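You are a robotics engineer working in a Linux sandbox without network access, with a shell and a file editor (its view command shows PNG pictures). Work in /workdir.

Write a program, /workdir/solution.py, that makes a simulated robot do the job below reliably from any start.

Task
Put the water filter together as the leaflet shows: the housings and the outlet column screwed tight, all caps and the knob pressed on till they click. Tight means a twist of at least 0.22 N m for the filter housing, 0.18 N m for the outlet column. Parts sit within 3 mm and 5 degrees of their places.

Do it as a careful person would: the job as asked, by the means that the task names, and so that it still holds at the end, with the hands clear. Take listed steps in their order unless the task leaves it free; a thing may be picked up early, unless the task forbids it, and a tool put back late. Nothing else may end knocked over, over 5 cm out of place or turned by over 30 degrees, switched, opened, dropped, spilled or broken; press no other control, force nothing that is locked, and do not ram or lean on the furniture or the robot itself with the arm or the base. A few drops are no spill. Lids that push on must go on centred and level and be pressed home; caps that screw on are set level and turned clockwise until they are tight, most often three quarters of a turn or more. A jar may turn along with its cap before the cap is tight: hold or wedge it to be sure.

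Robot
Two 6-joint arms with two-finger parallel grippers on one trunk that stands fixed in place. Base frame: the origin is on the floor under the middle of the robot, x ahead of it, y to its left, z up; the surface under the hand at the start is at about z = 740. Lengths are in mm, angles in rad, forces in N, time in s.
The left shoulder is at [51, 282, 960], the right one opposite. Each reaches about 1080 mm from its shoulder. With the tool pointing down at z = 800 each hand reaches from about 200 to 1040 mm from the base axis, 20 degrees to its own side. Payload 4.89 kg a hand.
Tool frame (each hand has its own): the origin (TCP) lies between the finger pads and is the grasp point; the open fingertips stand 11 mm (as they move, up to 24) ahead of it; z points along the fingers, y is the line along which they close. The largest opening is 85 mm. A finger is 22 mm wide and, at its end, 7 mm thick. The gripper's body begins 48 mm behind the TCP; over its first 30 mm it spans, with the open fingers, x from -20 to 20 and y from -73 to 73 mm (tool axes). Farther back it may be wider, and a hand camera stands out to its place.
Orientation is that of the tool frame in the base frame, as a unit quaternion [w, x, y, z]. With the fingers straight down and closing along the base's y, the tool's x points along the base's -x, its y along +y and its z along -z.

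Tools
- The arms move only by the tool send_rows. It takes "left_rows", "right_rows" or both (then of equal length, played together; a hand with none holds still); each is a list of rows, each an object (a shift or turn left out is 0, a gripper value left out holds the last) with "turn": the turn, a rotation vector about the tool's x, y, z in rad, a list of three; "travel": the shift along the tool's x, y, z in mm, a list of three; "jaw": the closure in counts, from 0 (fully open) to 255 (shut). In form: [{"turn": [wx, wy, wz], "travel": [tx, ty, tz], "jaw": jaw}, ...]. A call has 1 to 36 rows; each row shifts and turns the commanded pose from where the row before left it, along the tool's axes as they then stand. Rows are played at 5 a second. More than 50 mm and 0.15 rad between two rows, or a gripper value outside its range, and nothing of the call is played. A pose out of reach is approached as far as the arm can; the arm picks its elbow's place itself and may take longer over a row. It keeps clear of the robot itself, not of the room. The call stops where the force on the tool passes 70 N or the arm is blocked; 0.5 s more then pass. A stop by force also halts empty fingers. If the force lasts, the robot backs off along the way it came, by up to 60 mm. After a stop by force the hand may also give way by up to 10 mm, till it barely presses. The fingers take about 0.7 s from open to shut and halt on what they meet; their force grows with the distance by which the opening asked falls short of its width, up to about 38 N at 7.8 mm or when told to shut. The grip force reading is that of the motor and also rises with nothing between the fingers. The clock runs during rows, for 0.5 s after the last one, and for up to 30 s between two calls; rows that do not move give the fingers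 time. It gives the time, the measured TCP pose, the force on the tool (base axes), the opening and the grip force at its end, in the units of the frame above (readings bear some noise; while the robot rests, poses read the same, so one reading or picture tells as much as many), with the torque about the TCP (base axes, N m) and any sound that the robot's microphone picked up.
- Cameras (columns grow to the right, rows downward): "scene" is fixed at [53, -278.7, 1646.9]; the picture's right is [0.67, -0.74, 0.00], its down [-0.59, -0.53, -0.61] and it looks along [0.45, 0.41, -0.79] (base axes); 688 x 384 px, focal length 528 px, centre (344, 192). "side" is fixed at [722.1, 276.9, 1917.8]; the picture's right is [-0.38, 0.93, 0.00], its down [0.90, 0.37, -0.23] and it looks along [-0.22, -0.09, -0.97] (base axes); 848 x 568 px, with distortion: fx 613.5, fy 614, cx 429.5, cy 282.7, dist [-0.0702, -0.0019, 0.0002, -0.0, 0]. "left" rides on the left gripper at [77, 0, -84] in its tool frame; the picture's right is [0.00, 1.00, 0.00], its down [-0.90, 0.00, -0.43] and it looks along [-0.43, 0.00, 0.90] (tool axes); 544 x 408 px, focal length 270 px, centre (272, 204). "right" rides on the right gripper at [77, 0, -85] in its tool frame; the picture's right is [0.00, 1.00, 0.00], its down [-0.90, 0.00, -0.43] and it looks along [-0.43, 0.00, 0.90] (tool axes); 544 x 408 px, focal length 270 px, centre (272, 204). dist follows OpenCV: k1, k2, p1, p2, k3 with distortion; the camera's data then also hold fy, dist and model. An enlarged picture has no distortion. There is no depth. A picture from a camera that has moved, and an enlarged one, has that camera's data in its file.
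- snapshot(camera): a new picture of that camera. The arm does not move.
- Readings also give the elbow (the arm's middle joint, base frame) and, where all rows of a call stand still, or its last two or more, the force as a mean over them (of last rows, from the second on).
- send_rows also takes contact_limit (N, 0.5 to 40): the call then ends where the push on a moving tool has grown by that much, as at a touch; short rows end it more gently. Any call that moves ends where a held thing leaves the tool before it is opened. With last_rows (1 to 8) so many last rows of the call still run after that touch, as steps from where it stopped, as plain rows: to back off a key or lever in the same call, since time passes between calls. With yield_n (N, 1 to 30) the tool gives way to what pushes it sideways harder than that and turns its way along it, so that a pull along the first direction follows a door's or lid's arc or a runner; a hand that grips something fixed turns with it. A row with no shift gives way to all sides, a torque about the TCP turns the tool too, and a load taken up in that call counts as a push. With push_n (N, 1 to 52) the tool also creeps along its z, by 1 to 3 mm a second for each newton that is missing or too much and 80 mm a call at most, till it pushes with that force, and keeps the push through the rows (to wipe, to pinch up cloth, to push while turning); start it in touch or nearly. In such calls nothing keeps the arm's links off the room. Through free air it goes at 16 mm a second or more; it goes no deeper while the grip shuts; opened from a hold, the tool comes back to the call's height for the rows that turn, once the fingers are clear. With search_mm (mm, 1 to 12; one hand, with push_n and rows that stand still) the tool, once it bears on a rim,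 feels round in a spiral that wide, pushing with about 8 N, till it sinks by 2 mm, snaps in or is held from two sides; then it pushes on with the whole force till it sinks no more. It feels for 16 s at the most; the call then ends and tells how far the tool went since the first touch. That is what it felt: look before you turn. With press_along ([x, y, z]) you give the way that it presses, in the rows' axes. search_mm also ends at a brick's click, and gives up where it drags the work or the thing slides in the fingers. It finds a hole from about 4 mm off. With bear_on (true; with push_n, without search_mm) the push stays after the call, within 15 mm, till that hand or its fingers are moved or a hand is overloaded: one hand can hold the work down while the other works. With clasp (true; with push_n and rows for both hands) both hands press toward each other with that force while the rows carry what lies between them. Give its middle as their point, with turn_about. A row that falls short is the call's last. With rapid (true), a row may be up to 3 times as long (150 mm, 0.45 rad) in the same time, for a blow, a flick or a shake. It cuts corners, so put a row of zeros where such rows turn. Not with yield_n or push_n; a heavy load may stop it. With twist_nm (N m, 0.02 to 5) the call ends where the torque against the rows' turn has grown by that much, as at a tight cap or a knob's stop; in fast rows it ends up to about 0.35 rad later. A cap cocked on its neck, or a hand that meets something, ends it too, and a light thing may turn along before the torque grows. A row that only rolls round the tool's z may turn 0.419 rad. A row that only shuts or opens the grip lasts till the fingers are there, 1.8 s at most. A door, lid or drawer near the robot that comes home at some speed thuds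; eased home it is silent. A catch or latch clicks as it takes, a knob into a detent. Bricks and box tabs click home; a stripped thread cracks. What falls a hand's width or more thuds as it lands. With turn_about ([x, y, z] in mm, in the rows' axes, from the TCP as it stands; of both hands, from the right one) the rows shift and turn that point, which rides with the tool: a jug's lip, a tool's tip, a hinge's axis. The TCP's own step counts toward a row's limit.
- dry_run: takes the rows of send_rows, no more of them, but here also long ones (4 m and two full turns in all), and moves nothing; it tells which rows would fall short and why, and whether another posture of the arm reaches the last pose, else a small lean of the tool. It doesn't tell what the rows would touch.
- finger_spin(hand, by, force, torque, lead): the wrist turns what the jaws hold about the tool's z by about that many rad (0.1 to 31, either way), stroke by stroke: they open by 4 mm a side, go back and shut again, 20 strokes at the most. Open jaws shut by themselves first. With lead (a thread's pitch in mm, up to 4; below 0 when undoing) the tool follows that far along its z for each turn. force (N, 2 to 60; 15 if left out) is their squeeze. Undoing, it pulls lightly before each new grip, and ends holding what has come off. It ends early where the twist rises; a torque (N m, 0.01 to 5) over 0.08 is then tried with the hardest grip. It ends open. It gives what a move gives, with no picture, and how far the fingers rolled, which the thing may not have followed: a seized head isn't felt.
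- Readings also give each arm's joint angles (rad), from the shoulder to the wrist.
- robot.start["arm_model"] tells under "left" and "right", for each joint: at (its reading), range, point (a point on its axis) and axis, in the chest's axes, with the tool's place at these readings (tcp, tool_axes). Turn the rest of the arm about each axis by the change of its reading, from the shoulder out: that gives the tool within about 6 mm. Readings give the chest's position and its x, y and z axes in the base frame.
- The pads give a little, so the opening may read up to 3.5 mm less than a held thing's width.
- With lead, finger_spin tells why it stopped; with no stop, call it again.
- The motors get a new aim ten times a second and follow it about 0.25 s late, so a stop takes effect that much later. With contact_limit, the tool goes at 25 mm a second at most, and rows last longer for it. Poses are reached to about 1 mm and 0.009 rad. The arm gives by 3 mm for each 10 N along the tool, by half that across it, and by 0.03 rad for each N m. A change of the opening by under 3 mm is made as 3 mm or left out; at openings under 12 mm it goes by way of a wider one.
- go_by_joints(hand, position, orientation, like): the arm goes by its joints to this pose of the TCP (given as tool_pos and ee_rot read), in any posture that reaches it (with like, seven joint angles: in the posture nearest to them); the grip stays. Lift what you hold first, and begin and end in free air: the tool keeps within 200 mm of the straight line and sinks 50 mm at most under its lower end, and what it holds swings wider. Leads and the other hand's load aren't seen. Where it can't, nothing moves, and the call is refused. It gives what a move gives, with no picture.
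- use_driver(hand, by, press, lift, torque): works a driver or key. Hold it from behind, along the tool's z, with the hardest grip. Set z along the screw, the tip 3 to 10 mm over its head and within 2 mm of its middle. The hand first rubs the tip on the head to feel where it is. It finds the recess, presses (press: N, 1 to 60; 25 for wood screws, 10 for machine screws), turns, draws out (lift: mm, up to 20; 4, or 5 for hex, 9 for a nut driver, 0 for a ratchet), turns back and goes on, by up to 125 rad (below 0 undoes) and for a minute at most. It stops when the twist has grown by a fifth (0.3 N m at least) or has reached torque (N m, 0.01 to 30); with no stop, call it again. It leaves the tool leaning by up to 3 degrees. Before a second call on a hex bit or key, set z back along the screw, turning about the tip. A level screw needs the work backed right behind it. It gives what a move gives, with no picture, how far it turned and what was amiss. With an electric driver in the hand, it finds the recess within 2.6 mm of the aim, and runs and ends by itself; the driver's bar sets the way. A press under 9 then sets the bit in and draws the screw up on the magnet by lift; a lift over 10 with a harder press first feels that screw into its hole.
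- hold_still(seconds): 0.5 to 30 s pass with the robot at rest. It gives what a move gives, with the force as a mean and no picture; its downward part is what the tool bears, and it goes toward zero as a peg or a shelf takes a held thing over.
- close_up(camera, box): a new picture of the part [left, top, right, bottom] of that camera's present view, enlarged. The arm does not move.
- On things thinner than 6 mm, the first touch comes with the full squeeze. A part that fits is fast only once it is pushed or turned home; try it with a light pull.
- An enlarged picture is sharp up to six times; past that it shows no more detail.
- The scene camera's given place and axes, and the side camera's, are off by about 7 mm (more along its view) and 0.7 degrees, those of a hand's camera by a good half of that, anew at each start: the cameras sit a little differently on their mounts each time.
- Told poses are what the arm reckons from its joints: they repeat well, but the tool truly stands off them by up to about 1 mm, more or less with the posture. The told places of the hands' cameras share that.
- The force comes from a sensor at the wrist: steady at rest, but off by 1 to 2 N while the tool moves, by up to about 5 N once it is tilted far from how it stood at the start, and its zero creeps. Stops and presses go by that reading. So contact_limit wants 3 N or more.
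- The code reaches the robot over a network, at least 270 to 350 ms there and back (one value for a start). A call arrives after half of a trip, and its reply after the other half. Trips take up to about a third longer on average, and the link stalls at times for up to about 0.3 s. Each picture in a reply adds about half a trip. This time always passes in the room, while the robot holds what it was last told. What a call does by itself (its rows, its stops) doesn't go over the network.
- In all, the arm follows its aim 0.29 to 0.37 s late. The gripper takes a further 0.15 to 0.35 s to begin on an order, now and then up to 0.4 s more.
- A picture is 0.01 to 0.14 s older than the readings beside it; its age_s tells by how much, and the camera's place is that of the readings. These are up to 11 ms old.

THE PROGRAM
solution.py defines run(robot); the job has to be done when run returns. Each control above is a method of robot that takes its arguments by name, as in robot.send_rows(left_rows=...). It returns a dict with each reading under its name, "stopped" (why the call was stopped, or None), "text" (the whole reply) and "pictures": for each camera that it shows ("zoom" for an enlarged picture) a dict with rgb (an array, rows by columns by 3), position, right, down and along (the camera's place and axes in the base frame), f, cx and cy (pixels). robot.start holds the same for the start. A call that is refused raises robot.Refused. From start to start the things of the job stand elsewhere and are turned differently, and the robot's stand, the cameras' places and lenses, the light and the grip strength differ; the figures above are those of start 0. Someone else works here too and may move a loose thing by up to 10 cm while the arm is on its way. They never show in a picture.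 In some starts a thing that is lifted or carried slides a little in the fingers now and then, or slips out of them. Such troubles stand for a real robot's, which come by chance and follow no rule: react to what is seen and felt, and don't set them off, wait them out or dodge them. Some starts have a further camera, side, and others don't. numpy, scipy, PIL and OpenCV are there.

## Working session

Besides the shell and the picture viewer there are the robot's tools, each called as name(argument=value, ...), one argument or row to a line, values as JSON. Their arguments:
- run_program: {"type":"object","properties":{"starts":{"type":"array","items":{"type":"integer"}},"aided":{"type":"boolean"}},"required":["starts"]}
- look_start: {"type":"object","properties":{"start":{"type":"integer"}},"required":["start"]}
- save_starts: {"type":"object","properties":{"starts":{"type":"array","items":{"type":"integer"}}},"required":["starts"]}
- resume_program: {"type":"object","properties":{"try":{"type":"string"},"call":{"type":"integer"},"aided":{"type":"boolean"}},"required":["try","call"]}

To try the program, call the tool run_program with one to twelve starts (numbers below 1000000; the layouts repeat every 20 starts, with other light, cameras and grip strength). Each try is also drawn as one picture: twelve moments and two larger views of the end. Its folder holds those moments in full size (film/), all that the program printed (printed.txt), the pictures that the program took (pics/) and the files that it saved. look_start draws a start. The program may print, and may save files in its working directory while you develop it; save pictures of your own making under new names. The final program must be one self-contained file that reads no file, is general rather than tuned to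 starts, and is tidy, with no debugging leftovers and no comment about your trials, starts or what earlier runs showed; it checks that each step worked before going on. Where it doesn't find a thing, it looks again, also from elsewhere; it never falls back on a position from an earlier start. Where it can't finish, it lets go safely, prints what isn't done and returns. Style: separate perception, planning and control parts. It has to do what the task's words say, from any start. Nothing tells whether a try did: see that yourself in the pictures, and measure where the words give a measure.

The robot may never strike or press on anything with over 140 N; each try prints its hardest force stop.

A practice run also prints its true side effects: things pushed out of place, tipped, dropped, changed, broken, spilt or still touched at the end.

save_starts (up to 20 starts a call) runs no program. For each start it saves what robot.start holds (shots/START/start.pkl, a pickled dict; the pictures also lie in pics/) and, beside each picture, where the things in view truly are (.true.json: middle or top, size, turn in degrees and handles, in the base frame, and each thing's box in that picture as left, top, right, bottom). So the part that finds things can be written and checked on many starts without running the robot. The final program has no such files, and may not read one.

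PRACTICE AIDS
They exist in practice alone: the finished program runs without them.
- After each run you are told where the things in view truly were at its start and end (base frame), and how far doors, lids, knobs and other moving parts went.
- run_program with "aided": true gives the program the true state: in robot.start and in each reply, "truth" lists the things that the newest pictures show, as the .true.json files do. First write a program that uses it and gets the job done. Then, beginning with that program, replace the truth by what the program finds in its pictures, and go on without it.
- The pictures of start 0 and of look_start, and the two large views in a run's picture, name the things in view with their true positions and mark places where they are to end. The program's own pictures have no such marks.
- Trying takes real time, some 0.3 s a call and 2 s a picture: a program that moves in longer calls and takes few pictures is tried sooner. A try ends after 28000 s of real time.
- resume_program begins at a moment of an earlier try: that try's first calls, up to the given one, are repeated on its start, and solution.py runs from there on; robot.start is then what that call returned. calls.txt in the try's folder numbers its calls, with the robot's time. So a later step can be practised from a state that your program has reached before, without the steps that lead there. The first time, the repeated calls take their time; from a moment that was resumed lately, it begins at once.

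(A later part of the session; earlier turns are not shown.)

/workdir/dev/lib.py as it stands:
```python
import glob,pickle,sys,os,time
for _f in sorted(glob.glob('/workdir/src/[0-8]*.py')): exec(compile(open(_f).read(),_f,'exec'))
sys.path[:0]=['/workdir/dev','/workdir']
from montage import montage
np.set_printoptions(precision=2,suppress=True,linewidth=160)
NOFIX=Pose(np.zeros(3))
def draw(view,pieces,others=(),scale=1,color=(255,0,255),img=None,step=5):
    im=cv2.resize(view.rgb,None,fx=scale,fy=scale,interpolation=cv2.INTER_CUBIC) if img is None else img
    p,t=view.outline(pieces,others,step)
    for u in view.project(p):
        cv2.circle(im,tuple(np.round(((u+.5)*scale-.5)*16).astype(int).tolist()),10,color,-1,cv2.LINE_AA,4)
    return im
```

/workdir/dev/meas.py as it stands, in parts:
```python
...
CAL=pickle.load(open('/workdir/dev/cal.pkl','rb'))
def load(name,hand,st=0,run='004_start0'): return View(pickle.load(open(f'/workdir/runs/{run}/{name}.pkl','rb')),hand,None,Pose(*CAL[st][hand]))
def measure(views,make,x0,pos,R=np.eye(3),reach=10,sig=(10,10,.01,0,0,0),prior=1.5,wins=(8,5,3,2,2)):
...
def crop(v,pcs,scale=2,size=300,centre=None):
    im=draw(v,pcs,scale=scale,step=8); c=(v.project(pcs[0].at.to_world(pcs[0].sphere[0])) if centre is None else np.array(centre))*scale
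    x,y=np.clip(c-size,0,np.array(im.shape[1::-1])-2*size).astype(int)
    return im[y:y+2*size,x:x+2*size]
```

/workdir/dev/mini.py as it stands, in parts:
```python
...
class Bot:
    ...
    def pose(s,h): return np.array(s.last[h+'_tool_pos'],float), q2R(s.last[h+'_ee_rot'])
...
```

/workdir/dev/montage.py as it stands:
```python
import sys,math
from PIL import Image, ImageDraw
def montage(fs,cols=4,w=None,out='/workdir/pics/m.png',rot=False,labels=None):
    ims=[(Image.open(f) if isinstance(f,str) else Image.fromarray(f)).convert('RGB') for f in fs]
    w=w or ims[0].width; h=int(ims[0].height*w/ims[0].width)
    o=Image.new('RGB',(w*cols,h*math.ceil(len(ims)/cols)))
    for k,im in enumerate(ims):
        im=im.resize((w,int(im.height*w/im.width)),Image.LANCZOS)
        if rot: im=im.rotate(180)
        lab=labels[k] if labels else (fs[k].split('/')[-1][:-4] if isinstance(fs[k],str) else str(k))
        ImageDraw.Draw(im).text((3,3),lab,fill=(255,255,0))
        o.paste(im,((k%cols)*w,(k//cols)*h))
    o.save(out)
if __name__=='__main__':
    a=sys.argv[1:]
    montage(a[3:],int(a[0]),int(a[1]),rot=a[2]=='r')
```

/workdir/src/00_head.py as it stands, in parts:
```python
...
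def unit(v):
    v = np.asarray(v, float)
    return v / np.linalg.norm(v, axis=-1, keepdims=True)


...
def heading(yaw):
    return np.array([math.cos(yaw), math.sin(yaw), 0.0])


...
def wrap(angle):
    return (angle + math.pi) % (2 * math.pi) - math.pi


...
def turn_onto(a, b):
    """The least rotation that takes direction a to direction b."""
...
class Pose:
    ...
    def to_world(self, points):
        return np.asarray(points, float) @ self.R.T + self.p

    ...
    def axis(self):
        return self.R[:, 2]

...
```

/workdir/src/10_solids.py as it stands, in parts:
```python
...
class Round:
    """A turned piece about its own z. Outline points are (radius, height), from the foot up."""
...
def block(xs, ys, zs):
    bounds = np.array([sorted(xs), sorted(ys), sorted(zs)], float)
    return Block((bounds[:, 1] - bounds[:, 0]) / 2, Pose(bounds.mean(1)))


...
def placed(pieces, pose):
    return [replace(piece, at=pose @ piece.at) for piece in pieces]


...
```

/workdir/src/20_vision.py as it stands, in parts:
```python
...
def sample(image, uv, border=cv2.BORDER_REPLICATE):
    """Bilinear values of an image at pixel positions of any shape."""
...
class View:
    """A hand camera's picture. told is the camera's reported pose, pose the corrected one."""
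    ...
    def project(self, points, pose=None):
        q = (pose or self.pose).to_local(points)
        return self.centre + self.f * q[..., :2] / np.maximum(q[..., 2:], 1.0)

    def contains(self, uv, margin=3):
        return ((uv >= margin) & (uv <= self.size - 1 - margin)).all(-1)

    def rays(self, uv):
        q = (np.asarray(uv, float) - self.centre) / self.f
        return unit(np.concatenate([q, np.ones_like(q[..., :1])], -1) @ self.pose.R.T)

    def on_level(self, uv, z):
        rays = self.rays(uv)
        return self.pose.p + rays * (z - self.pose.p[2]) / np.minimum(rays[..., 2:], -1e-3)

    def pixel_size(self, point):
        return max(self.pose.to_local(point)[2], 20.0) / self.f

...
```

View /workdir/pics/m.png

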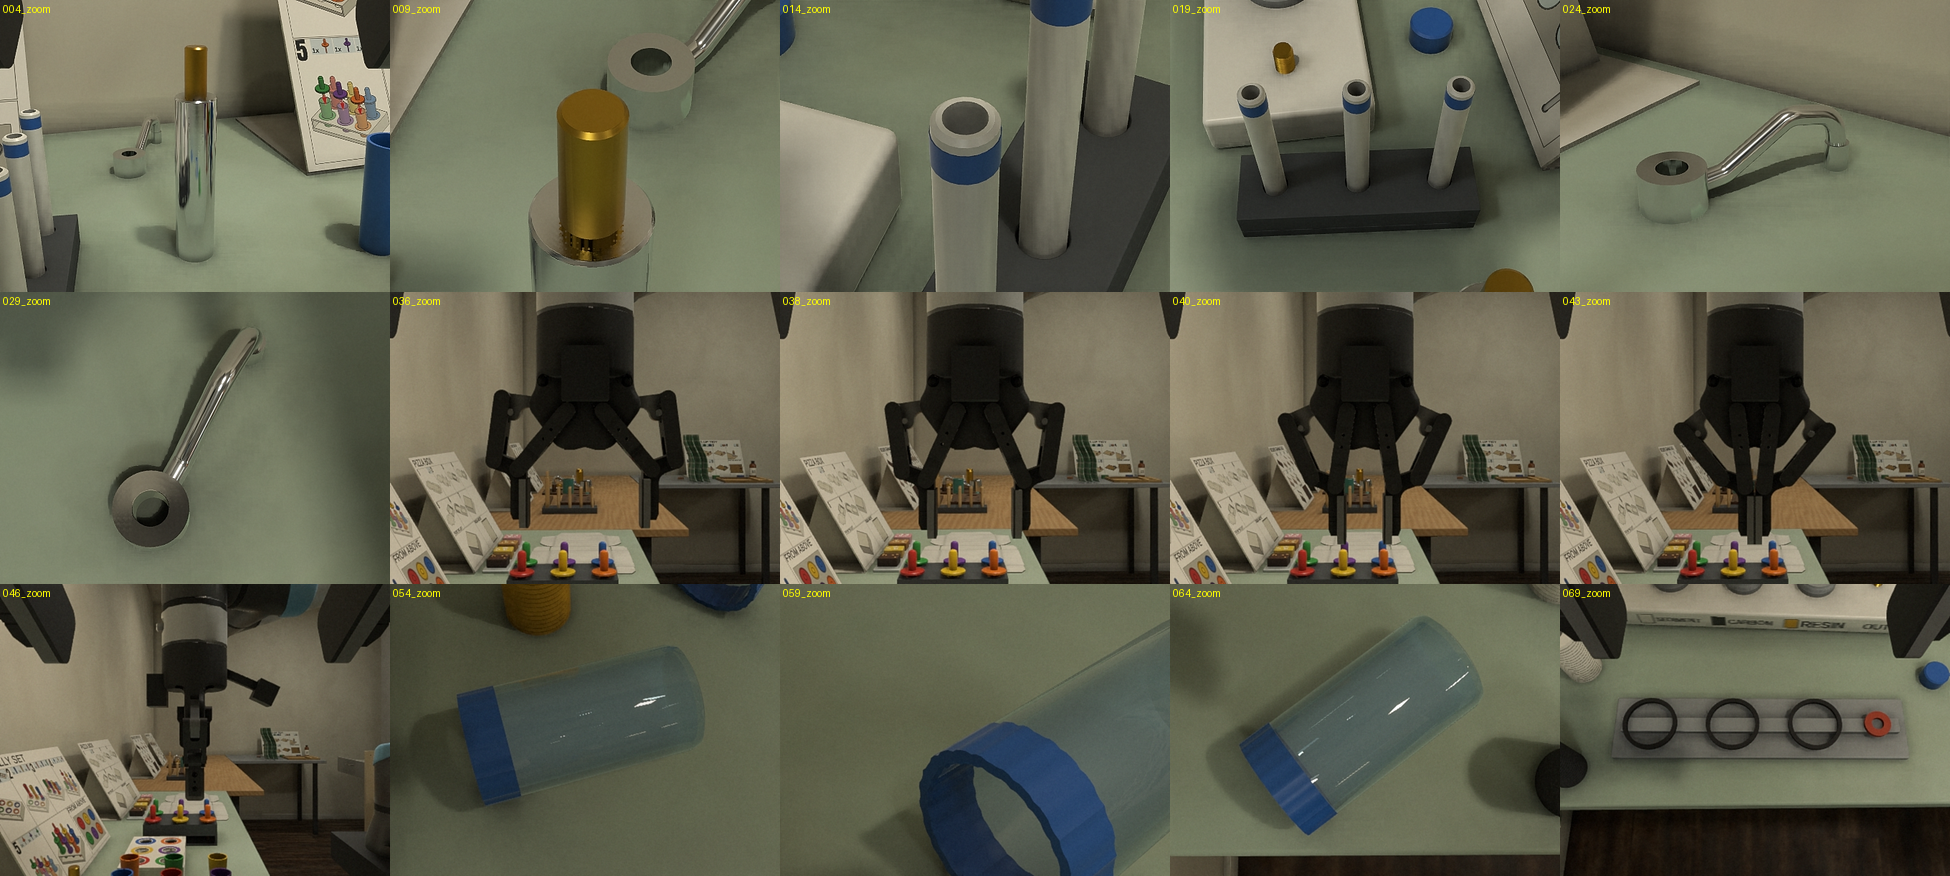

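```bash
cd /workdir && cat > dev/m2.py <<'E'
exec(open('/workdir/dev/meas.py').read())
ims=[]; RUN='007_start0'
L=lambda n,h: load(n,h,0,RUN)
vs=[L('b_coltop','right'),L('a_col','right'),load('d_col','right')]
col=lambda r,h,rp,hp,rt:[Round(((r,0),(r,h-1),(r-1,h)),0,((r,0),(r-.3,h))),Round(((rp,h),(rp,hp-1),(rt,hp)),0,((rp,h),(rt,hp),))]
# triangulate pin top
def tri(vs,uvs):
    A=np.zeros((3,3));b=np.zeros(3)
    for v,uv in zip(vs,uvs):
        d=v.rays(np.array(uv,float));M=np.eye(3)-np.outer(d,d);A+=M;b+=M@v.pose.p
    return np.linalg.solve(A,b)
f=lambda x,y,s=544/390:(543-x*s,407-y*s)
P=tri(vs,[f(203,112),f(196,46),f(250,61,544/500)]); print('pin top',P)
m,_=measure(vs,col,[13,P[2]-740-32,7,P[2]-740,6],[P[0],P[1],740],reach=3,prior=3); ims+=[crop(vs[0],m[::-1]),crop(vs[1],m,2,400)]
vs=[L('c_risertop','right')]
m,_=measure(vs,lambda r,rt,ri,b0,b1:[Round(((r,20),(r,99),(rt,100)),ri,((rt,100),(ri,100),(r,b0),(r,b1)))],[6,5,4,89,97],[580,-19,748],reach=3); ims.append(crop(vs[0],m,centre=[272,204]))
hs=lambda rc,hc,r,h,rt,ri:[Round(((rc,0),(rc,hc),(r,hc+.01),(r,h-2),(rt,h)),ri,((rc,0),(ri,0),(rc,hc),(rt,h)))]
for n,c,yaw in(('j_house',[563,621,769],-74),('l_house',[408,516,769],-53)):
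    v=L(n,'left'); a=heading(math.radians(yaw))
    m,ps=measure([v],hs,[29,18,27,114,25,24.5],np.array(c)-57*a,turn_onto(UP,a),sig=(3,3,.2,.02,.02,.05),reach=5); ims.append(crop(v,m,2,400)); print(ps.axis)
v=L('k_house','left'); c=v.on_level(np.array(f(975-780,815-584)),769); print(c)
a=unit(v.on_level(np.array(f(380,90)),769)-c)
m,ps=measure([v],hs,[29,18,27,114,25,24.5],c,turn_onto(UP,a),sig=(3,3,.2,.02,.02,.2),reach=5); ims.append(crop(v,m,2,400))
montage(ims,3,480)
# spout arm in its plane
v=L('e_spout','right'); hub=np.array([802.1,-108.4,740]); d=heading(math.radians(60-90)); n=np.cross(d,UP)
for x,y in((1710,178),(1722,170),(1785,118),(1800,115),(1828,118),(1836,135),(1837,147),(1838,168)):
    r=v.rays(np.array(f(x-1560,y))); P=v.pose.p+r*((hub-v.pose.p)@n)/(r@n); print('spout',round((P-hub)@d,1),round(P[2]-740,1))
# gripper silhouettes
for n,ax in(('g_hand',0),('h_hand80',0),('h_hand170',0),('h_hand255',0),('i_hand',0)):
    v=L(n,'left'); out=[]
    for z in (-20,-10,0,10,20,30,40,50,60,70,80,90,100,110,120,135,160,190):
        xs=np.arange(-130,130,.5); P=np.stack([500+xs,0*xs-100,0*xs+1000+z],1); uv=v.project(P)
        dark=(sample(v.rgb,uv).max(1)<52)&v.contains(uv)&(abs(xs)<(80 if n!='i_hand' else 110))
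        out.append('%d:%d/%d'%(z,xs[dark].min(),xs[dark].max()) if dark.any() else '')
    print(n,' '.join(out))
E
python3 dev/m2.py
```

```text
pin top [ 650.37 -130.73  885.65]
[ 650.54 -130.44  740.  ] params [ 13.03 115.02   6.89 145.91   5.94] rms 0.43
[579.63 -18.39 748.  ] params [ 5.99  3.91  3.9  89.78 97.07] rms 0.29
[547.93 675.82 768.88] params [ 28.5   17.98  27.31 113.76  24.46  24.5 ] rms 0.27
[ 0.27 -0.96 -0.  ]
[373.75 561.87 768.88] params [ 28.63  17.87  27.86 113.94  24.14  24.5 ] rms 0.39
[ 0.61 -0.79 -0.01]
[670.04 551.74 769.  ]
[661.33 547.12 769.07] params [ 27.04  19.15  26.41 116.91  26.55  26.55] rms 0.48
spout 18.2 10.4
spout 24.4 13.2
spout 57.4 33.5
spout 65.6 33.5
spout 81.5 28.8
spout 86.8 18.3
spout 87.8 11.4
spout 89.2 -1.1
g_hand  -10:-79/45 0:-79/56 10:-79/78 20:-57/79 30:-77/65 40:-76/75 50:-78/73 60:-73/72 70:-72/71 80:-71/69 90:-68/67 100:-38/36 110:-38/35 120:-38/35 135:-38/35 160:-40/-40 
h_hand80 -20:-31/31 -10:-78/43 0:-79/48 10:-79/78 20:-50/79 30:-63/62 40:-64/63 50:-78/64 60:-67/66 70:-69/67 80:-69/68 90:-39/38 100:-38/36 110:-38/35 120:-38/35 135:-38/34  
h_hand170 -20:-26/26 -10:-79/27 0:-79/32 10:-79/78 20:-46/79 30:-51/49 40:-55/54 50:-78/58 60:-64/62 70:-67/66 80:-44/44 90:-39/38 100:-38/36 110:-38/35 120:-38/35 135:-38/34  
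h_hand255 -20:-10/10 -10:-79/12 0:-79/50 10:-79/78 20:-31/79 30:-39/47 40:-47/46 50:-78/54 60:-63/61 70:-51/51 80:-43/41 90:-39/38 100:-38/36 110:-38/35 120:-38/35 135:-38/35  
i_hand -20:-109/10 -10:-109/10 0:-109/32 10:-109/77 20:-13/80 30:-94/12 40:-93/16 50:-88/17 60:-17/17 70:-20/19 80:-20/19 90:-92/54 100:-97/54 110:-86/54 120:-50/53 135:-37/36  190:-104/46
```

View /workdir/pics/m.png

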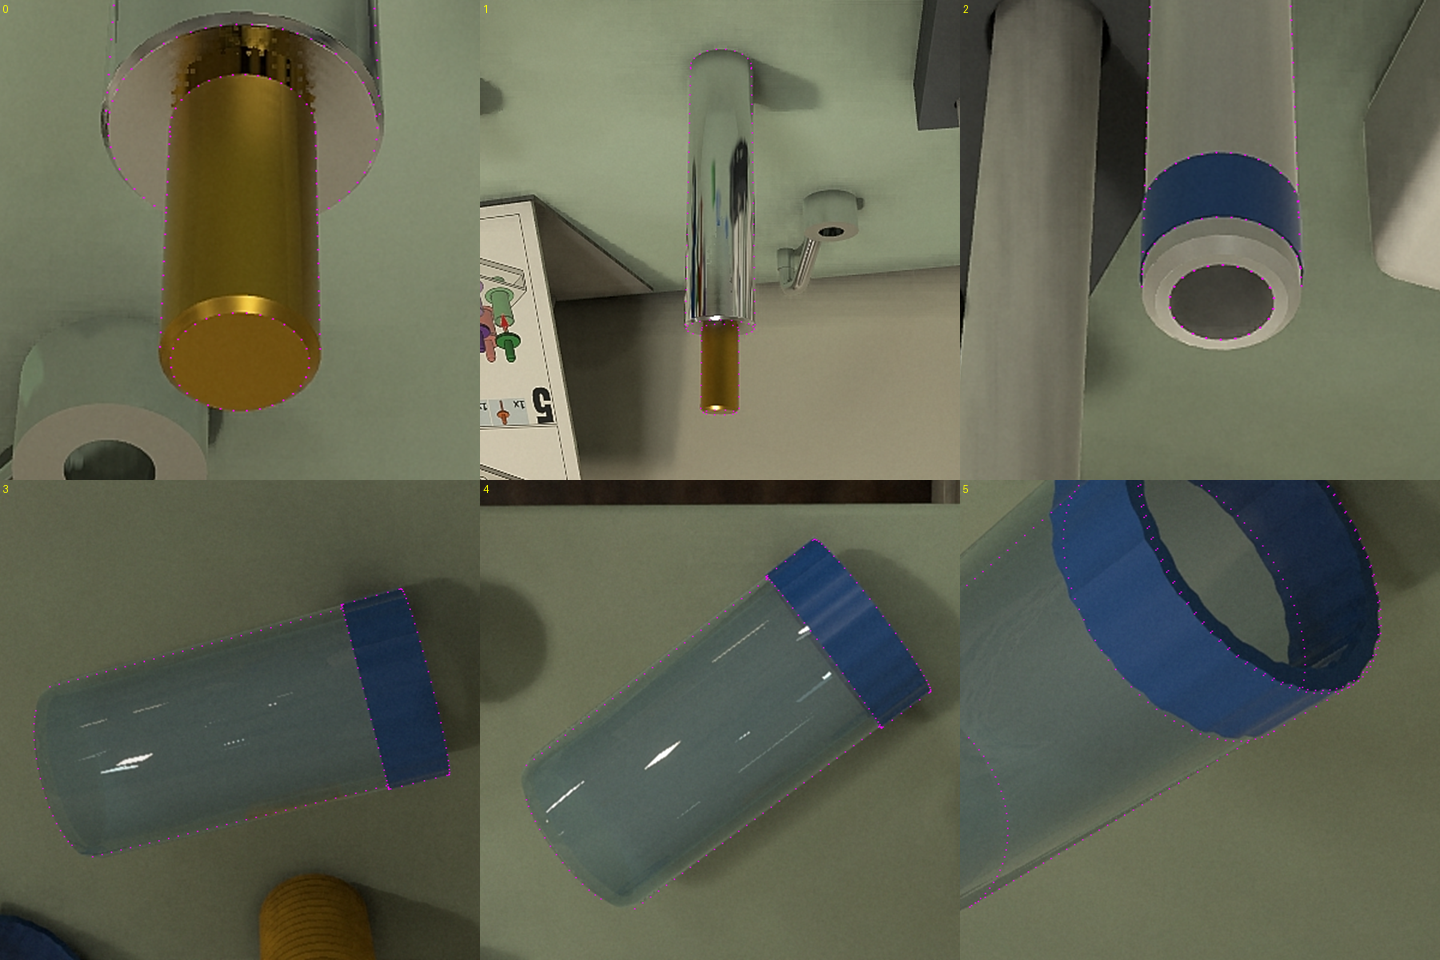

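```bash
cd /workdir
cat > dev/o1.py <<'E'
exec(open('/workdir/dev/meas.py').read())
ims=[]
for st in (0,1,3,5,7,8):
    D=pickle.load(open(f'/workdir/runs/006_start{st}/data.pkl','rb'))
    X,Y=np.meshgrid(np.arange(1050,100,-2.5),np.arange(900,-600,-2.5),indexing='ij'); P=np.stack([X,Y,0*X+740],-1)
    best=np.full(X.shape,-9.); col=np.zeros(X.shape+(3,),np.uint8); s=''
    for h,pic,rd in D['survey']:
        v=View(pic,h,None,Pose(*CAL[st][h])); L=np.log(cv2.GaussianBlur(v.rgb.astype(np.float32),(0,0),1)+8)
        g=L[...,1]-(L[...,0]+L[...,2])/2; w=L[...,0]-L[...,2]; l=L.mean(2)
        m=(l>np.percentile(l,45))&(g>np.percentile(g,70)); g0,w0,l0=np.median(g[m]),np.median(w[m]),np.median(l[m]); s+=' %.2f/%.2f/%.1f'%(g0,w0,l0)
        t=-np.hypot((g-g0)/.03,(w-w0)/.12); t[l<l0-1.1]=-9
        uv=v.project(P); tt=np.where(v.contains(uv),sample(t.astype(np.float32),uv),-9); k=tt>best; best[k]=tt[k]; col[k]=sample(v.rgb,uv)[k]
    print(st,s)
    ims+=[col,np.dstack([np.clip(255+best*64,0,255).astype(np.uint8)]*3)]
montage(ims,4,480)
E
python3 dev/o1.py
```

```text
0  0.13/0.19/4.8 0.13/0.19/4.8 0.13/0.19/4.7 0.13/0.17/4.8 0.12/0.13/5.0 0.12/0.14/4.9 0.13/0.15/4.9 0.13/0.14/4.9
1  0.11/0.01/4.8 0.10/0.03/4.7 0.11/0.03/4.6 0.11/0.01/4.7 0.11/0.01/4.8 0.11/0.00/4.8 0.11/0.01/4.7 0.12/0.01/4.7
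3  0.09/0.10/5.0 0.09/0.11/5.0 0.10/0.12/4.9 0.09/0.09/5.0 0.08/0.07/5.2 0.08/0.07/5.2 0.08/0.09/5.1 0.08/0.08/5.1
5  0.13/-0.09/5.0 0.13/-0.09/4.9 0.13/-0.09/4.9 0.13/-0.10/4.9 0.10/0.03/5.1 0.10/0.04/5.1 0.10/0.04/5.1 0.10/0.04/5.0
7  0.06/0.11/5.2 0.06/0.13/5.0 0.07/0.14/5.0 0.06/0.11/5.1 0.07/0.05/5.2 0.07/0.05/5.2 0.06/0.05/5.1 0.07/0.05/5.1
8  0.10/0.11/5.0 0.10/0.12/4.9 0.10/0.12/5.0 0.10/0.11/5.0 0.10/0.06/5.0 0.10/0.06/5.0 0.10/0.08/5.0 0.10/0.07/5.0
```

View /workdir/pics/m.png

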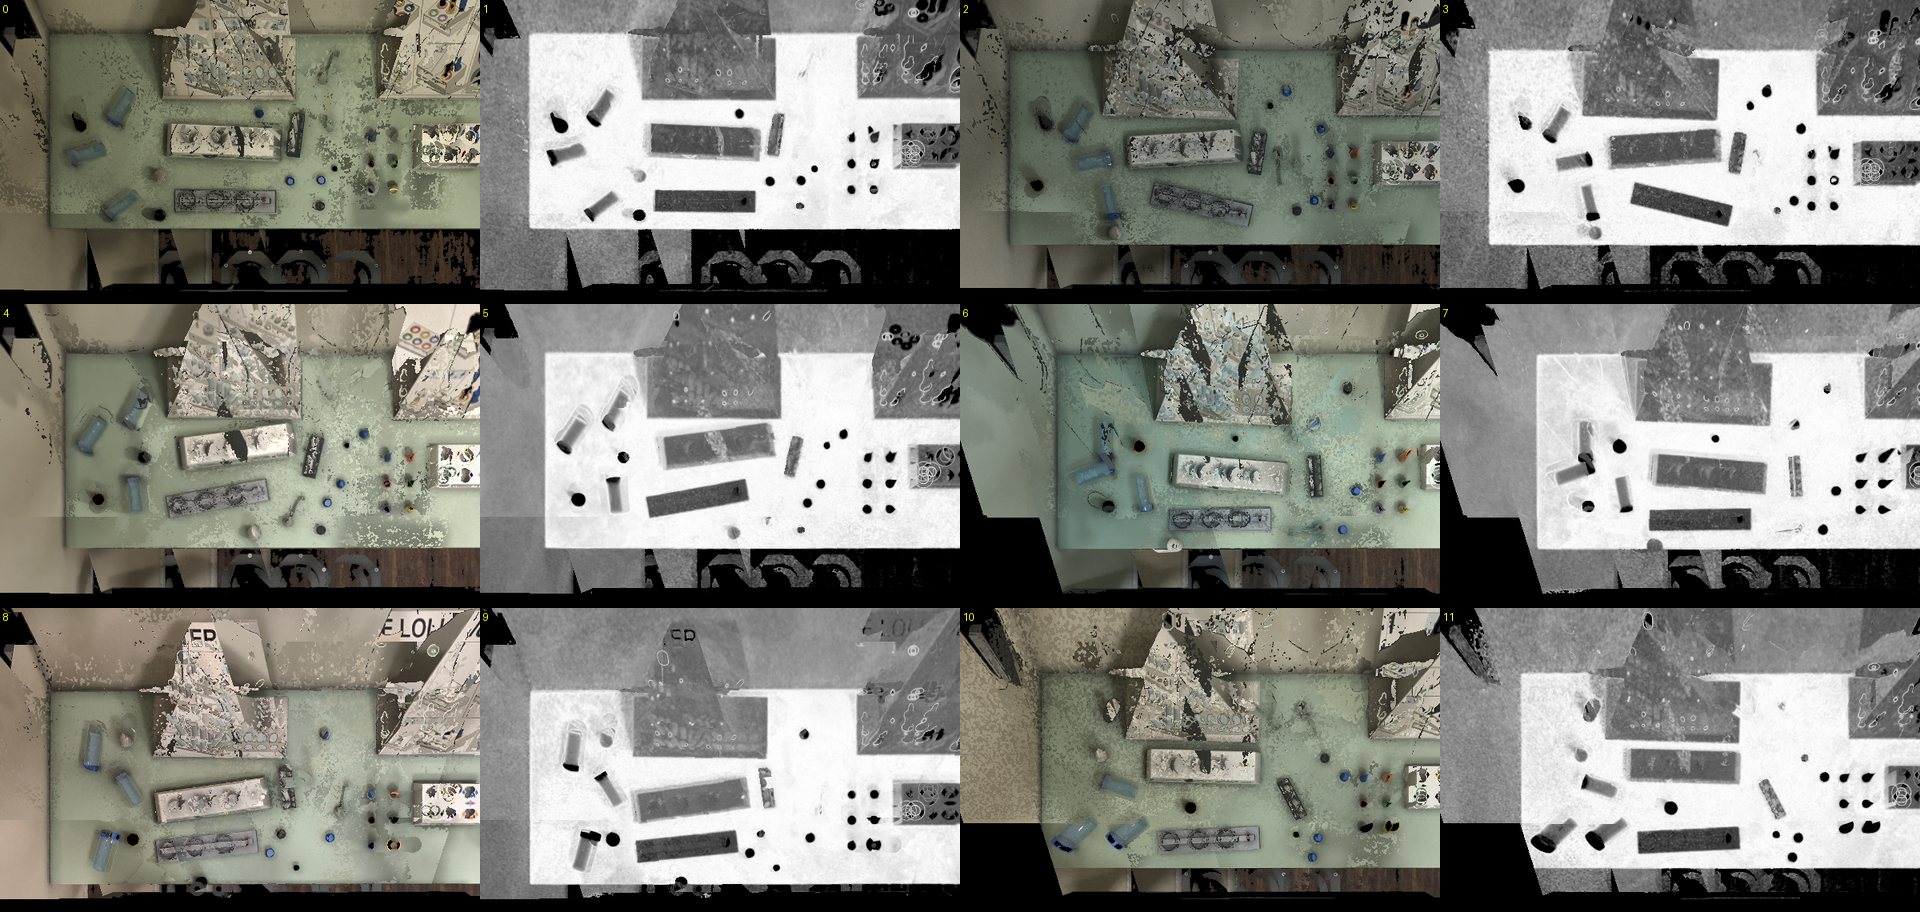

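```bash
cd /workdir
cat > dev/o2.py <<'E'
exec(open('/workdir/dev/meas.py').read())
ims=[]
sift=cv2.SIFT_create(contrastThreshold=.01)
for st in (0,5,7):
    D=pickle.load(open(f'/workdir/runs/006_start{st}/data.pkl','rb'))
    V=[View(pic,h,None,Pose(*CAL[st][h])) for h,pic,rd in D['survey']]
    if st!=0: ims+=[V[1].rgb,V[2].rgb]; print([ (rd[h+'_tool_pos'],rd[h+'_elbow']) for h,pic,rd in D['survey'][1:3]])
    pts=[]
    for i,j in((0,3),(0,1),(6,7),(5,4),(0,6)):
        a,b=V[i],V[j]; up=lambda v:cv2.resize(cv2.cvtColor(v.rgb,cv2.COLOR_RGB2GRAY),None,fx=2,fy=2)
        (k1,d1),(k2,d2)=sift.detectAndCompute(up(a),None),sift.detectAndCompute(up(b),None)
        for m,n in cv2.BFMatcher().knnMatch(d1,d2,k=2):
            if m.distance>.8*n.distance: continue
            r1,r2=a.rays(np.array(k1[m.queryIdx].pt)/2-.25),b.rays(np.array(k2[m.trainIdx].pt)/2-.25)
            s=np.linalg.lstsq(np.c_[r1,-r2],b.pose.p-a.pose.p,rcond=None)[0]; p,q=a.pose.p+s[0]*r1,b.pose.p+s[1]*r2
            if np.linalg.norm(p-q)<2 and 100<s[0]<900: pts.append((p+q)/2)
    pts=np.array(pts); k=(pts[:,2]>800)&(pts[:,0]>600)&(pts[:,1]>-50); P=pts[k]
    r=least_squares(lambda x:P[:,0]-x[0]-x[1]*(P[:,2]-740)-x[2]*P[:,1],[700,.5,0],loss='cauchy'); print(st,len(P),r.x,(abs(r.fun)<3).sum(),P[abs(r.fun)<3].max(0))
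    x=r.x
    if st==7:
        v=V[0]
        for u in (200,272,340):
            for vv in range(330,408,12):
                d=v.rays(np.array([u,vv])); n=np.array([1,-x[2],-x[1]]); t=(x[0]-740*x[1]-n@v.pose.p)/(n@d)
                if u==272: print(vv,(v.pose.p+t*d).round(),end='; ')
        ims.append(v.rgb)
montage(ims,5,380)
E
python3 dev/o2.py
```

```text
0 87 [730.64   0.58   0.01] 64 [853.79 331.86 950.85]
[([600.6, 446.2, 1100.9], [122.0, 431.1, 1379.9]), ([592.6, 435.5, 1099.8], [114.0, 428.0, 1380.9])]
5 122 [670.75   0.59   0.03] 110 [789.89 280.93 931.37]
[([601.3, 559.6, 1098.4], [134.9, 450.9, 1376.9]), ([358.9, 561.9, 1100.2], [-46.9, 302.2, 1354.0])]
7 167 [576.92   0.56   0.02] 153 [713.9  387.33 971.58]
330 [725. 202. 994.]; 342 [ 730.  202. 1003.]; 354 [ 734.  202. 1011.]; 366 [ 739.  201. 1019.]; 378 [ 743.  201. 1027.]; 390 [ 747.  201. 1034.]; 402 [ 751.  201. 1041.]; 
```

View /workdir/pics/m.png

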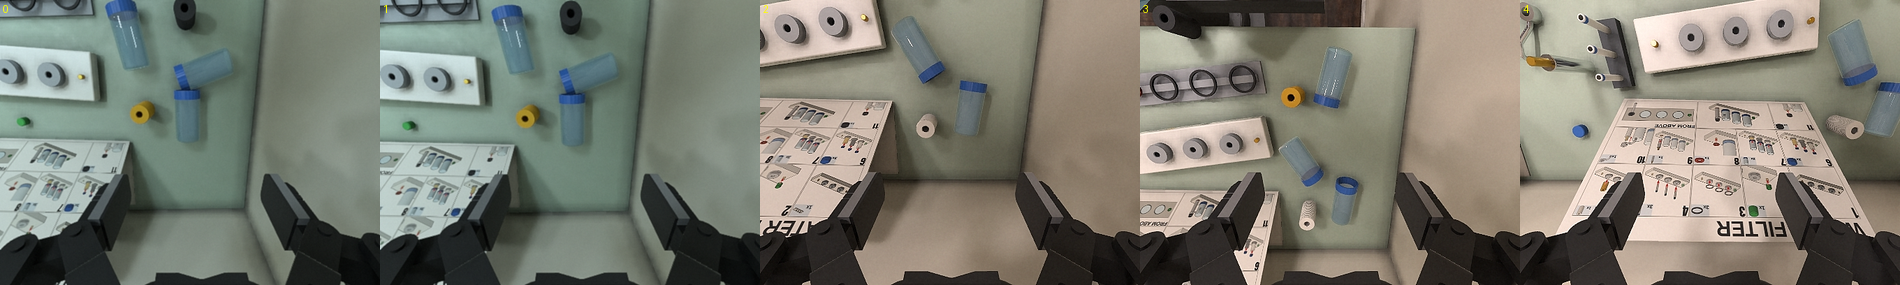

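```bash
cd /workdir
cat > src/12_kit.py <<'E'


def chamfered(radius, foot, top, chamfer, bore=0.0, rims=(), at=(0.0, 0.0, 0.0)):
    outline = ((radius, foot), (radius, top - chamfer), (radius - chamfer, top))
    return Round(outline, bore, outline + tuple(rims), Pose(np.array(at, float)))


def ring(radius, bore, height):
    outline = ((radius, 0.0), (radius, height))
    return Round(outline, bore, outline + ((bore, 0.0), (bore, height)))


def spout_model():
    path = [(16, 0, 10), (22, 0, 11.5), (57.5, 0, 33.5), (67, 0, 34.5), (81, 0, 30), (87, 0, 19), (88, 0, 12)]
    arm = [rod(a, b, 5.0, sides=math.dist(a, b) > 12) for a, b in zip(path, path[1:])]
    return [ring(16.0, 7.5, 20.0)] + arm + [rod((88, 0, 12), (88, 0, 0), 6.0, sides=False)]


@dataclass(eq=False)
class Kind:
    """A kind of part, upright with its foot at the origin.

    patch is the stretch (radius, low, high) that shows in its colour, band the stretch that the
    fingers may take, tips how far over the foot the fingertips end when it is taken from above,
    rest how far over the table its foot stands in the kit.
    """
    name: str
    count: int
    model: list
    colour: str
    patch: tuple
    band: tuple
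    tips: float
    rest: float = 0.0

    @property
    def width(self):
        return 2 * self.band[0]

    @property
    def radius(self):
        return self.model[0].radius

    @property
    def height(self):
        return max(piece.span[1] for piece in self.model if not piece.at.p.any())


def cartridge(name, colour):
    body = chamfered(20.0, 0.0, 72.0, 1.0, 6.6, ((8.0, 72.0), (6.6, 70.6)))
    return Kind(name, 1, [body], colour, (20.0, 0.0, 72.0), (20.0, 1.0, 71.0), 46.0)


INLET_CAP = Kind("inlet cap", 1, [chamfered(10.0, 0.0, 18.0, 2.0)], "green",
                 (10.0, 0.0, 18.0), (10.0, 0.0, 16.0), 3.0)
SEAL = Kind("seal", 3, [ring(28.6, 24.2, 5.0)], "black", (28.6, 0.0, 5.0), (28.6, 0.0, 5.0), 0.8, 16.0)
RISER = Kind("riser pipe", 3, [chamfered(6.0, 0.0, 100.0, 1.0, 3.9, ((3.9, 100.0), (6.0, 90.0), (6.0, 97.0)))],
             "blue", (6.0, 90.0, 97.0), (6.0, 1.0, 99.0), 74.0, 8.0)
CARTRIDGES = (cartridge("sediment cartridge", "white"), cartridge("carbon cartridge", "black"),
              cartridge("resin cartridge", "yellow"))
RETAINER = Kind("retainer cap", 3, [chamfered(14.5, 0.0, 16.5, 1.5)], "blue",
                (14.5, 0.0, 16.5), (14.5, 0.0, 15.0), 3.0)
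HOUSING = Kind("housing", 3, [Round(((28.6, 0.0), (28.6, 18.0), (27.5, 18.01), (27.5, 111.0), (24.5, 114.0)),
                                    rims=((28.6, 0.0), (28.6, 18.0), (27.5, 111.0), (24.5, 114.0)))],
               "blue", (28.6, 0.0, 18.0), (27.5, 20.0, 111.0), 88.0)
WASHER = Kind("outlet washer", 1, [ring(14.0, 6.4, 5.0)], "red", (14.0, 0.0, 5.0), (14.0, 0.0, 5.0), 0.8, 16.0)
COLUMN = Kind("outlet column", 1, [chamfered(13.0, 0.0, 115.0, 0.6), chamfered(6.9, 115.0, 146.0, 1.0)],
              "yellow", (6.9, 115.0, 146.0), (13.0, 1.0, 114.0), 93.0)
SPOUT = Kind("spout", 1, spout_model(), "chrome", (16.0, 0.0, 20.0), (16.0, 0.0, 20.0), 3.0)
KNOB = Kind("knob", 1, [chamfered(15.0, 0.0, 20.0, 3.0)], "black", (15.0, 0.0, 20.0), (15.0, 0.0, 17.0), 3.0)
KINDS = (INLET_CAP, SEAL, RISER, *CARTRIDGES, RETAINER, HOUSING, WASHER, COLUMN, SPOUT, KNOB)

# The base's own frame: the origin is on the table under its middle, x runs from IN to OUT.
DECK = 31.0
INLET_X, BOSS_X, OUTLET_X = -160.0, (-100.0, -14.0, 72.0), 146.0
SLAB = block((-180, 180), (-50, 50), (0, DECK))
BOSSES = [chamfered(23.9, DECK, 48.0, 1.2, 6.15, ((7.35, 48.0), (6.15, 46.8)), (x, 0, 0)) for x in BOSS_X]
STUDS = [chamfered(4.9, DECK, 43.0, 1.0, at=(INLET_X, 0, 0)), chamfered(5.8, DECK, 49.0, 1.1, at=(OUTLET_X, 0, 0))]
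BASE_MODEL = BOSSES + STUDS


@dataclass(eq=False)
class Part:
    """A part at its last known pose; score tells how much it looked like its kind."""
    kind: Kind
    pose: Pose
    score: float = 1.0

    @property
    def pieces(self):
        return placed(self.kind.model, self.pose)

    @property
    def middle(self):
        return self.pose.to_world(UP * self.kind.height / 2)
E
cat > src/14_hand.py <<'E'


FULL_OPENING = 85.0
CAMERA = Pose(np.array([77.0, 0.0, -84.5]), np.array([[0.0, -0.902, -0.432], [1.0, 0.0, 0.0], [0.0, -0.432, 0.902]]))


def tip_reach(opening):
    """How far the fingertips stand ahead of the TCP."""
    return float(np.interp(opening, (0, 15, 32, 45, 58, 72, 85), (24.1, 24.3, 23.2, 21.7, 19.5, 15.8, 11.0)))


def hand_model(opening):
    """The gripper in its tool frame: four blocks for the fingers, then links, body and camera."""
    half, tip = opening / 2, tip_reach(opening)
    pieces = [block((-11, 11), (side * half, side * (half + thick)), (tip - back, tip - front))
              for side in (-1, 1) for thick, back, front in ((7.5, 8, 0), (13, 38, 6))]
    pieces += [block((-14, 14), (side * max(half - 6, 0), side * (half + 34)), (tip - 58, tip - 36)) for side in (-1, 1)]
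    knuckles = 64 + 0.13 * opening
    pieces += [block((-20, 20), (-knuckles, knuckles), (-90, min(tip - 58, -44))),
               block((-54, 38), (-38, 38), (-150, -85)),
               block((38, 98), (-18, 18), (-125, -80))]
    return pieces


def skin(pieces, spacing=11.0):
    """Points on the surfaces of the pieces."""
    points = []
    for piece in pieces:
        if isinstance(piece, Block):
            axes = [np.linspace(-h, h, max(2, math.ceil(2 * h / spacing) + 1)) for h in piece.half]
            grid = np.stack(np.meshgrid(*axes), -1).reshape(-1, 3)
            local = grid[(np.abs(grid) >= piece.half - 1e-6).any(1)]
        else:
            low, high = piece.span
            a = np.linspace(0, 2 * math.pi, max(8, int(2 * math.pi * piece.radius / spacing)), endpoint=False)
            heights = np.linspace(low, high, max(2, math.ceil((high - low) / spacing) + 1))
            local = np.array([piece.radius * heading(b) + UP * h for h in heights for b in a])
        points.append(piece.at.to_world(local))
    return np.concatenate(points)
E
cat > src/30_arm.py <<'E'


# ======================================================================================
# Planning: the arm's postures, grasps and paths
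# ======================================================================================

def dot(a, b):
    return (a * b).sum(-1)


def angle_about(a, b, axis):
    return np.arctan2(dot(np.cross(a, b), axis), dot(a, b) - dot(a, axis) * dot(b, axis))


class Kinematics:
    """Closed-form joint angles and link places of one arm, in the posture that it starts in."""

    def __init__(self, model, chest):
        used = [i for i, (low, high) in enumerate(model["range"]) if high > low]
        self.at = np.array(model["at"])[used]
        self.range = np.array(model["range"])[used]
        self.points = chest.to_world(np.array(model["point"])[used])
        self.axes = unit(np.array(model["axis"])[used] @ chest.R.T)
        self.tool = Pose(chest.to_world(model["tcp"]), chest.R @ np.array(model["tool_axes"]).T)
        root, shoulder, elbow, wrist, second, last = self.points
        normal = self.axes[1]
        centre = last + self.axes[5] * ((second - last) @ self.axes[5])
        self.setback = (self.tool.p - centre) @ self.tool.axis
        self.sideways = [(p - root) @ normal for p in (shoulder, elbow, wrist, centre)]
        self.wrist_length = (wrist - centre) @ self.axes[4]
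        self.limbs = [v - normal * (v @ normal) for v in (elbow - shoulder, wrist - elbow)]
        self.flip = np.sign(np.cross(normal, self.axes[5]) @ self.axes[4])
        self.spin_sign = np.sign(self.axes[5] @ self.tool.axis)

    def solve(self, positions, rotations):
        """Joint angles (n, 6), whether each pose is in easy reach, and the links as spheres."""
        root, normal0 = self.points[0], self.axes[1]
        tool_x, tool_z = rotations[:, :, 0], rotations[:, :, 2]
        centre = positions - self.setback * tool_z
        offset = centre - root
        away = np.hypot(offset[:, 0], offset[:, 1])
        bearing = np.arctan2(offset[:, 1], offset[:, 0]) - np.arcsin(np.clip(self.sideways[3] / away, -1, 1))
        ahead = np.stack([np.cos(bearing), np.sin(bearing), 0 * bearing], 1)
        normal = np.cross(UP, ahead)
        last_axis = self.spin_sign * tool_z
        crossed = np.cross(normal, last_axis)
        wrist_axis = self.flip * unit(crossed + 1e-9)
        wrist = centre + self.wrist_length * wrist_axis + (self.sideways[2] - self.sideways[3]) * normal
        upper, fore = (np.linalg.norm(limb) for limb in self.limbs)
        out, rise = dot(wrist - root, ahead), (wrist - root)[:, 2]
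        span = np.hypot(out, rise)
        slope = np.arctan2(rise, out) + np.arccos(np.clip((upper**2 + span**2 - fore**2) / (2 * upper * span), -1, 1))
        upper_limb = upper * (np.cos(slope)[:, None] * ahead + np.sin(slope)[:, None] * UP)
        fore_limb = out[:, None] * ahead + rise[:, None] * UP - upper_limb
        pitches = [angle_about(UP, new, normal) - angle_about(UP, old, normal0) for new, old in
                   ((upper_limb, self.limbs[0]), (fore_limb, self.limbs[1]), (wrist_axis, self.axes[4]))]
        changes = np.stack([
            angle_about(normal0, normal, self.axes[0]), pitches[0], pitches[1] - pitches[0],
            (pitches[2] - pitches[1]) * np.sign(self.axes[3] @ normal0),
            angle_about(normal, last_axis, wrist_axis) - angle_about(normal0, self.axes[5], self.axes[4]),
            angle_about(wrist_axis, tool_x, last_axis) - angle_about(self.axes[4], self.tool.R[:, 0], self.axes[5])], 1)
        middle = self.range.mean(1)
        joints = middle + wrap(self.at + changes - middle)
        easy = ((joints > self.range[:, 0] + 0.08) & (joints < self.range[:, 1] - 0.08)).all(1)
        easy &= (span < 0.985 * (upper + fore)) & (away > 190) & (np.linalg.norm(crossed, axis=1) > 0.4)
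        elbow = root + upper_limb + self.sideways[1] * normal
        inward = np.sign(self.sideways[3]) * normal
        capsules = ((positions - 150 * tool_z, centre - 25 * tool_z, 42),
                    (centre, centre + 1.25 * self.wrist_length * wrist_axis, 42),
                    (centre + self.wrist_length * wrist_axis, wrist - 32 * inward, 44),
                    (wrist, elbow, 44),
                    (elbow - 30 * inward, elbow + 160 * inward, 62),
                    (root + self.sideways[0] * normal, elbow + (self.sideways[0] - self.sideways[1]) * normal, 60))
        shares = np.linspace(0, 1, 7)[None, :, None]
        spheres = np.concatenate([a[:, None] + shares * (b - a)[:, None] for a, b, _ in capsules], 1)
        return joints, easy, spheres, np.repeat([r for _, _, r in capsules], 7)
E
cat > dev/k1.py <<'E'
exec(open('/workdir/dev/lib.py').read())
q2R=lambda q:Rotation.from_quat([q[1],q[2],q[3],q[0]]).as_matrix()
D=pickle.load(open('/workdir/runs/006_start3/data.pkl','rb')); s=D['start']
K={h:Kinematics(s['arm_model'][h],Pose(np.array(s['chest position']),np.array(s['chest axes']).T)) for h in HANDS}
for h,pic,rd,*_ in D['survey'][::2]+D['cal'][::3]:
    q,ok,sp,r=K[h].solve(np.array([rd[h+'_tool_pos']]),q2R(rd[h+'_ee_rot'])[None])
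    print(h,ok,q[0]-np.delete(rd[h+'_joint angles'],2),sp[0,27]-rd[h+'_elbow'])
# overlay of link spheres on side pictures
ims=[]
for st in (2,4):
    s=pickle.load(open(f'/workdir/shots/{st}/start.pkl','rb')); v=View(s['pictures']['side'],'side',None,NOFIX); im=v.rgb.copy()
    for h in HANDS:
        k=Kinematics(s['arm_model'][h],Pose(np.array(s['chest position']),np.array(s['chest axes']).T))
        T=Pose(np.array(s[h+'_tool_pos']),q2R(s[h+'_ee_rot']))
        q,ok,sp,r=k.solve(T.p[None],T.R[None])
        for c,rr in zip(sp[0],r): cv2.circle(im,tuple(v.project(c).astype(int).tolist()),int(rr/v.pixel_size(c)),(255,0,255),1)
        for u in v.project(T.to_world(skin(hand_model(85)))): cv2.circle(im,tuple(u.astype(int).tolist()),0,(255,255,0),1)
    ims.append(im)
montage(ims,2,800)
E
python3 dev/k1.py
```

```text
left [ True] [-0. -0.  0.  0.  0.  0.] [ 0.01 -0.07  0.21]
left [ True] [ 0. -0.  0. -0. -0. -0.] [0.16 0.11 0.59]
right [ True] [ 0. -0.  0.  0.  0.  0.] [-0.49 -0.26 -0.58]
right [ True] [-0. -0.  0.  0. -0.  0.] [-0.08 -0.02  0.07]
left [ True] [ 0.  0.  0.  0.  0. -0.] [ 0.07 -0.29  0.19]
left [ True] [-0.  0.  0. -0. -0. -0.] [ 0.81 -0.19 -0.61]
left [ True] [ 0. -0.  0.  0. -0. -0.] [0.3  0.07 0.58]
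right [ True] [-0. -0.  0.  0. -0. -0.] [-0.47 -0.18  0.54]
right [ True] [-0. -0. -0.  0. -0.  0.] [ 0.11 -0.05  0.58]
right [ True] [ 0.  0. -0. -0.  0.  0.] [ 0.27  0.27 -0.41]
```

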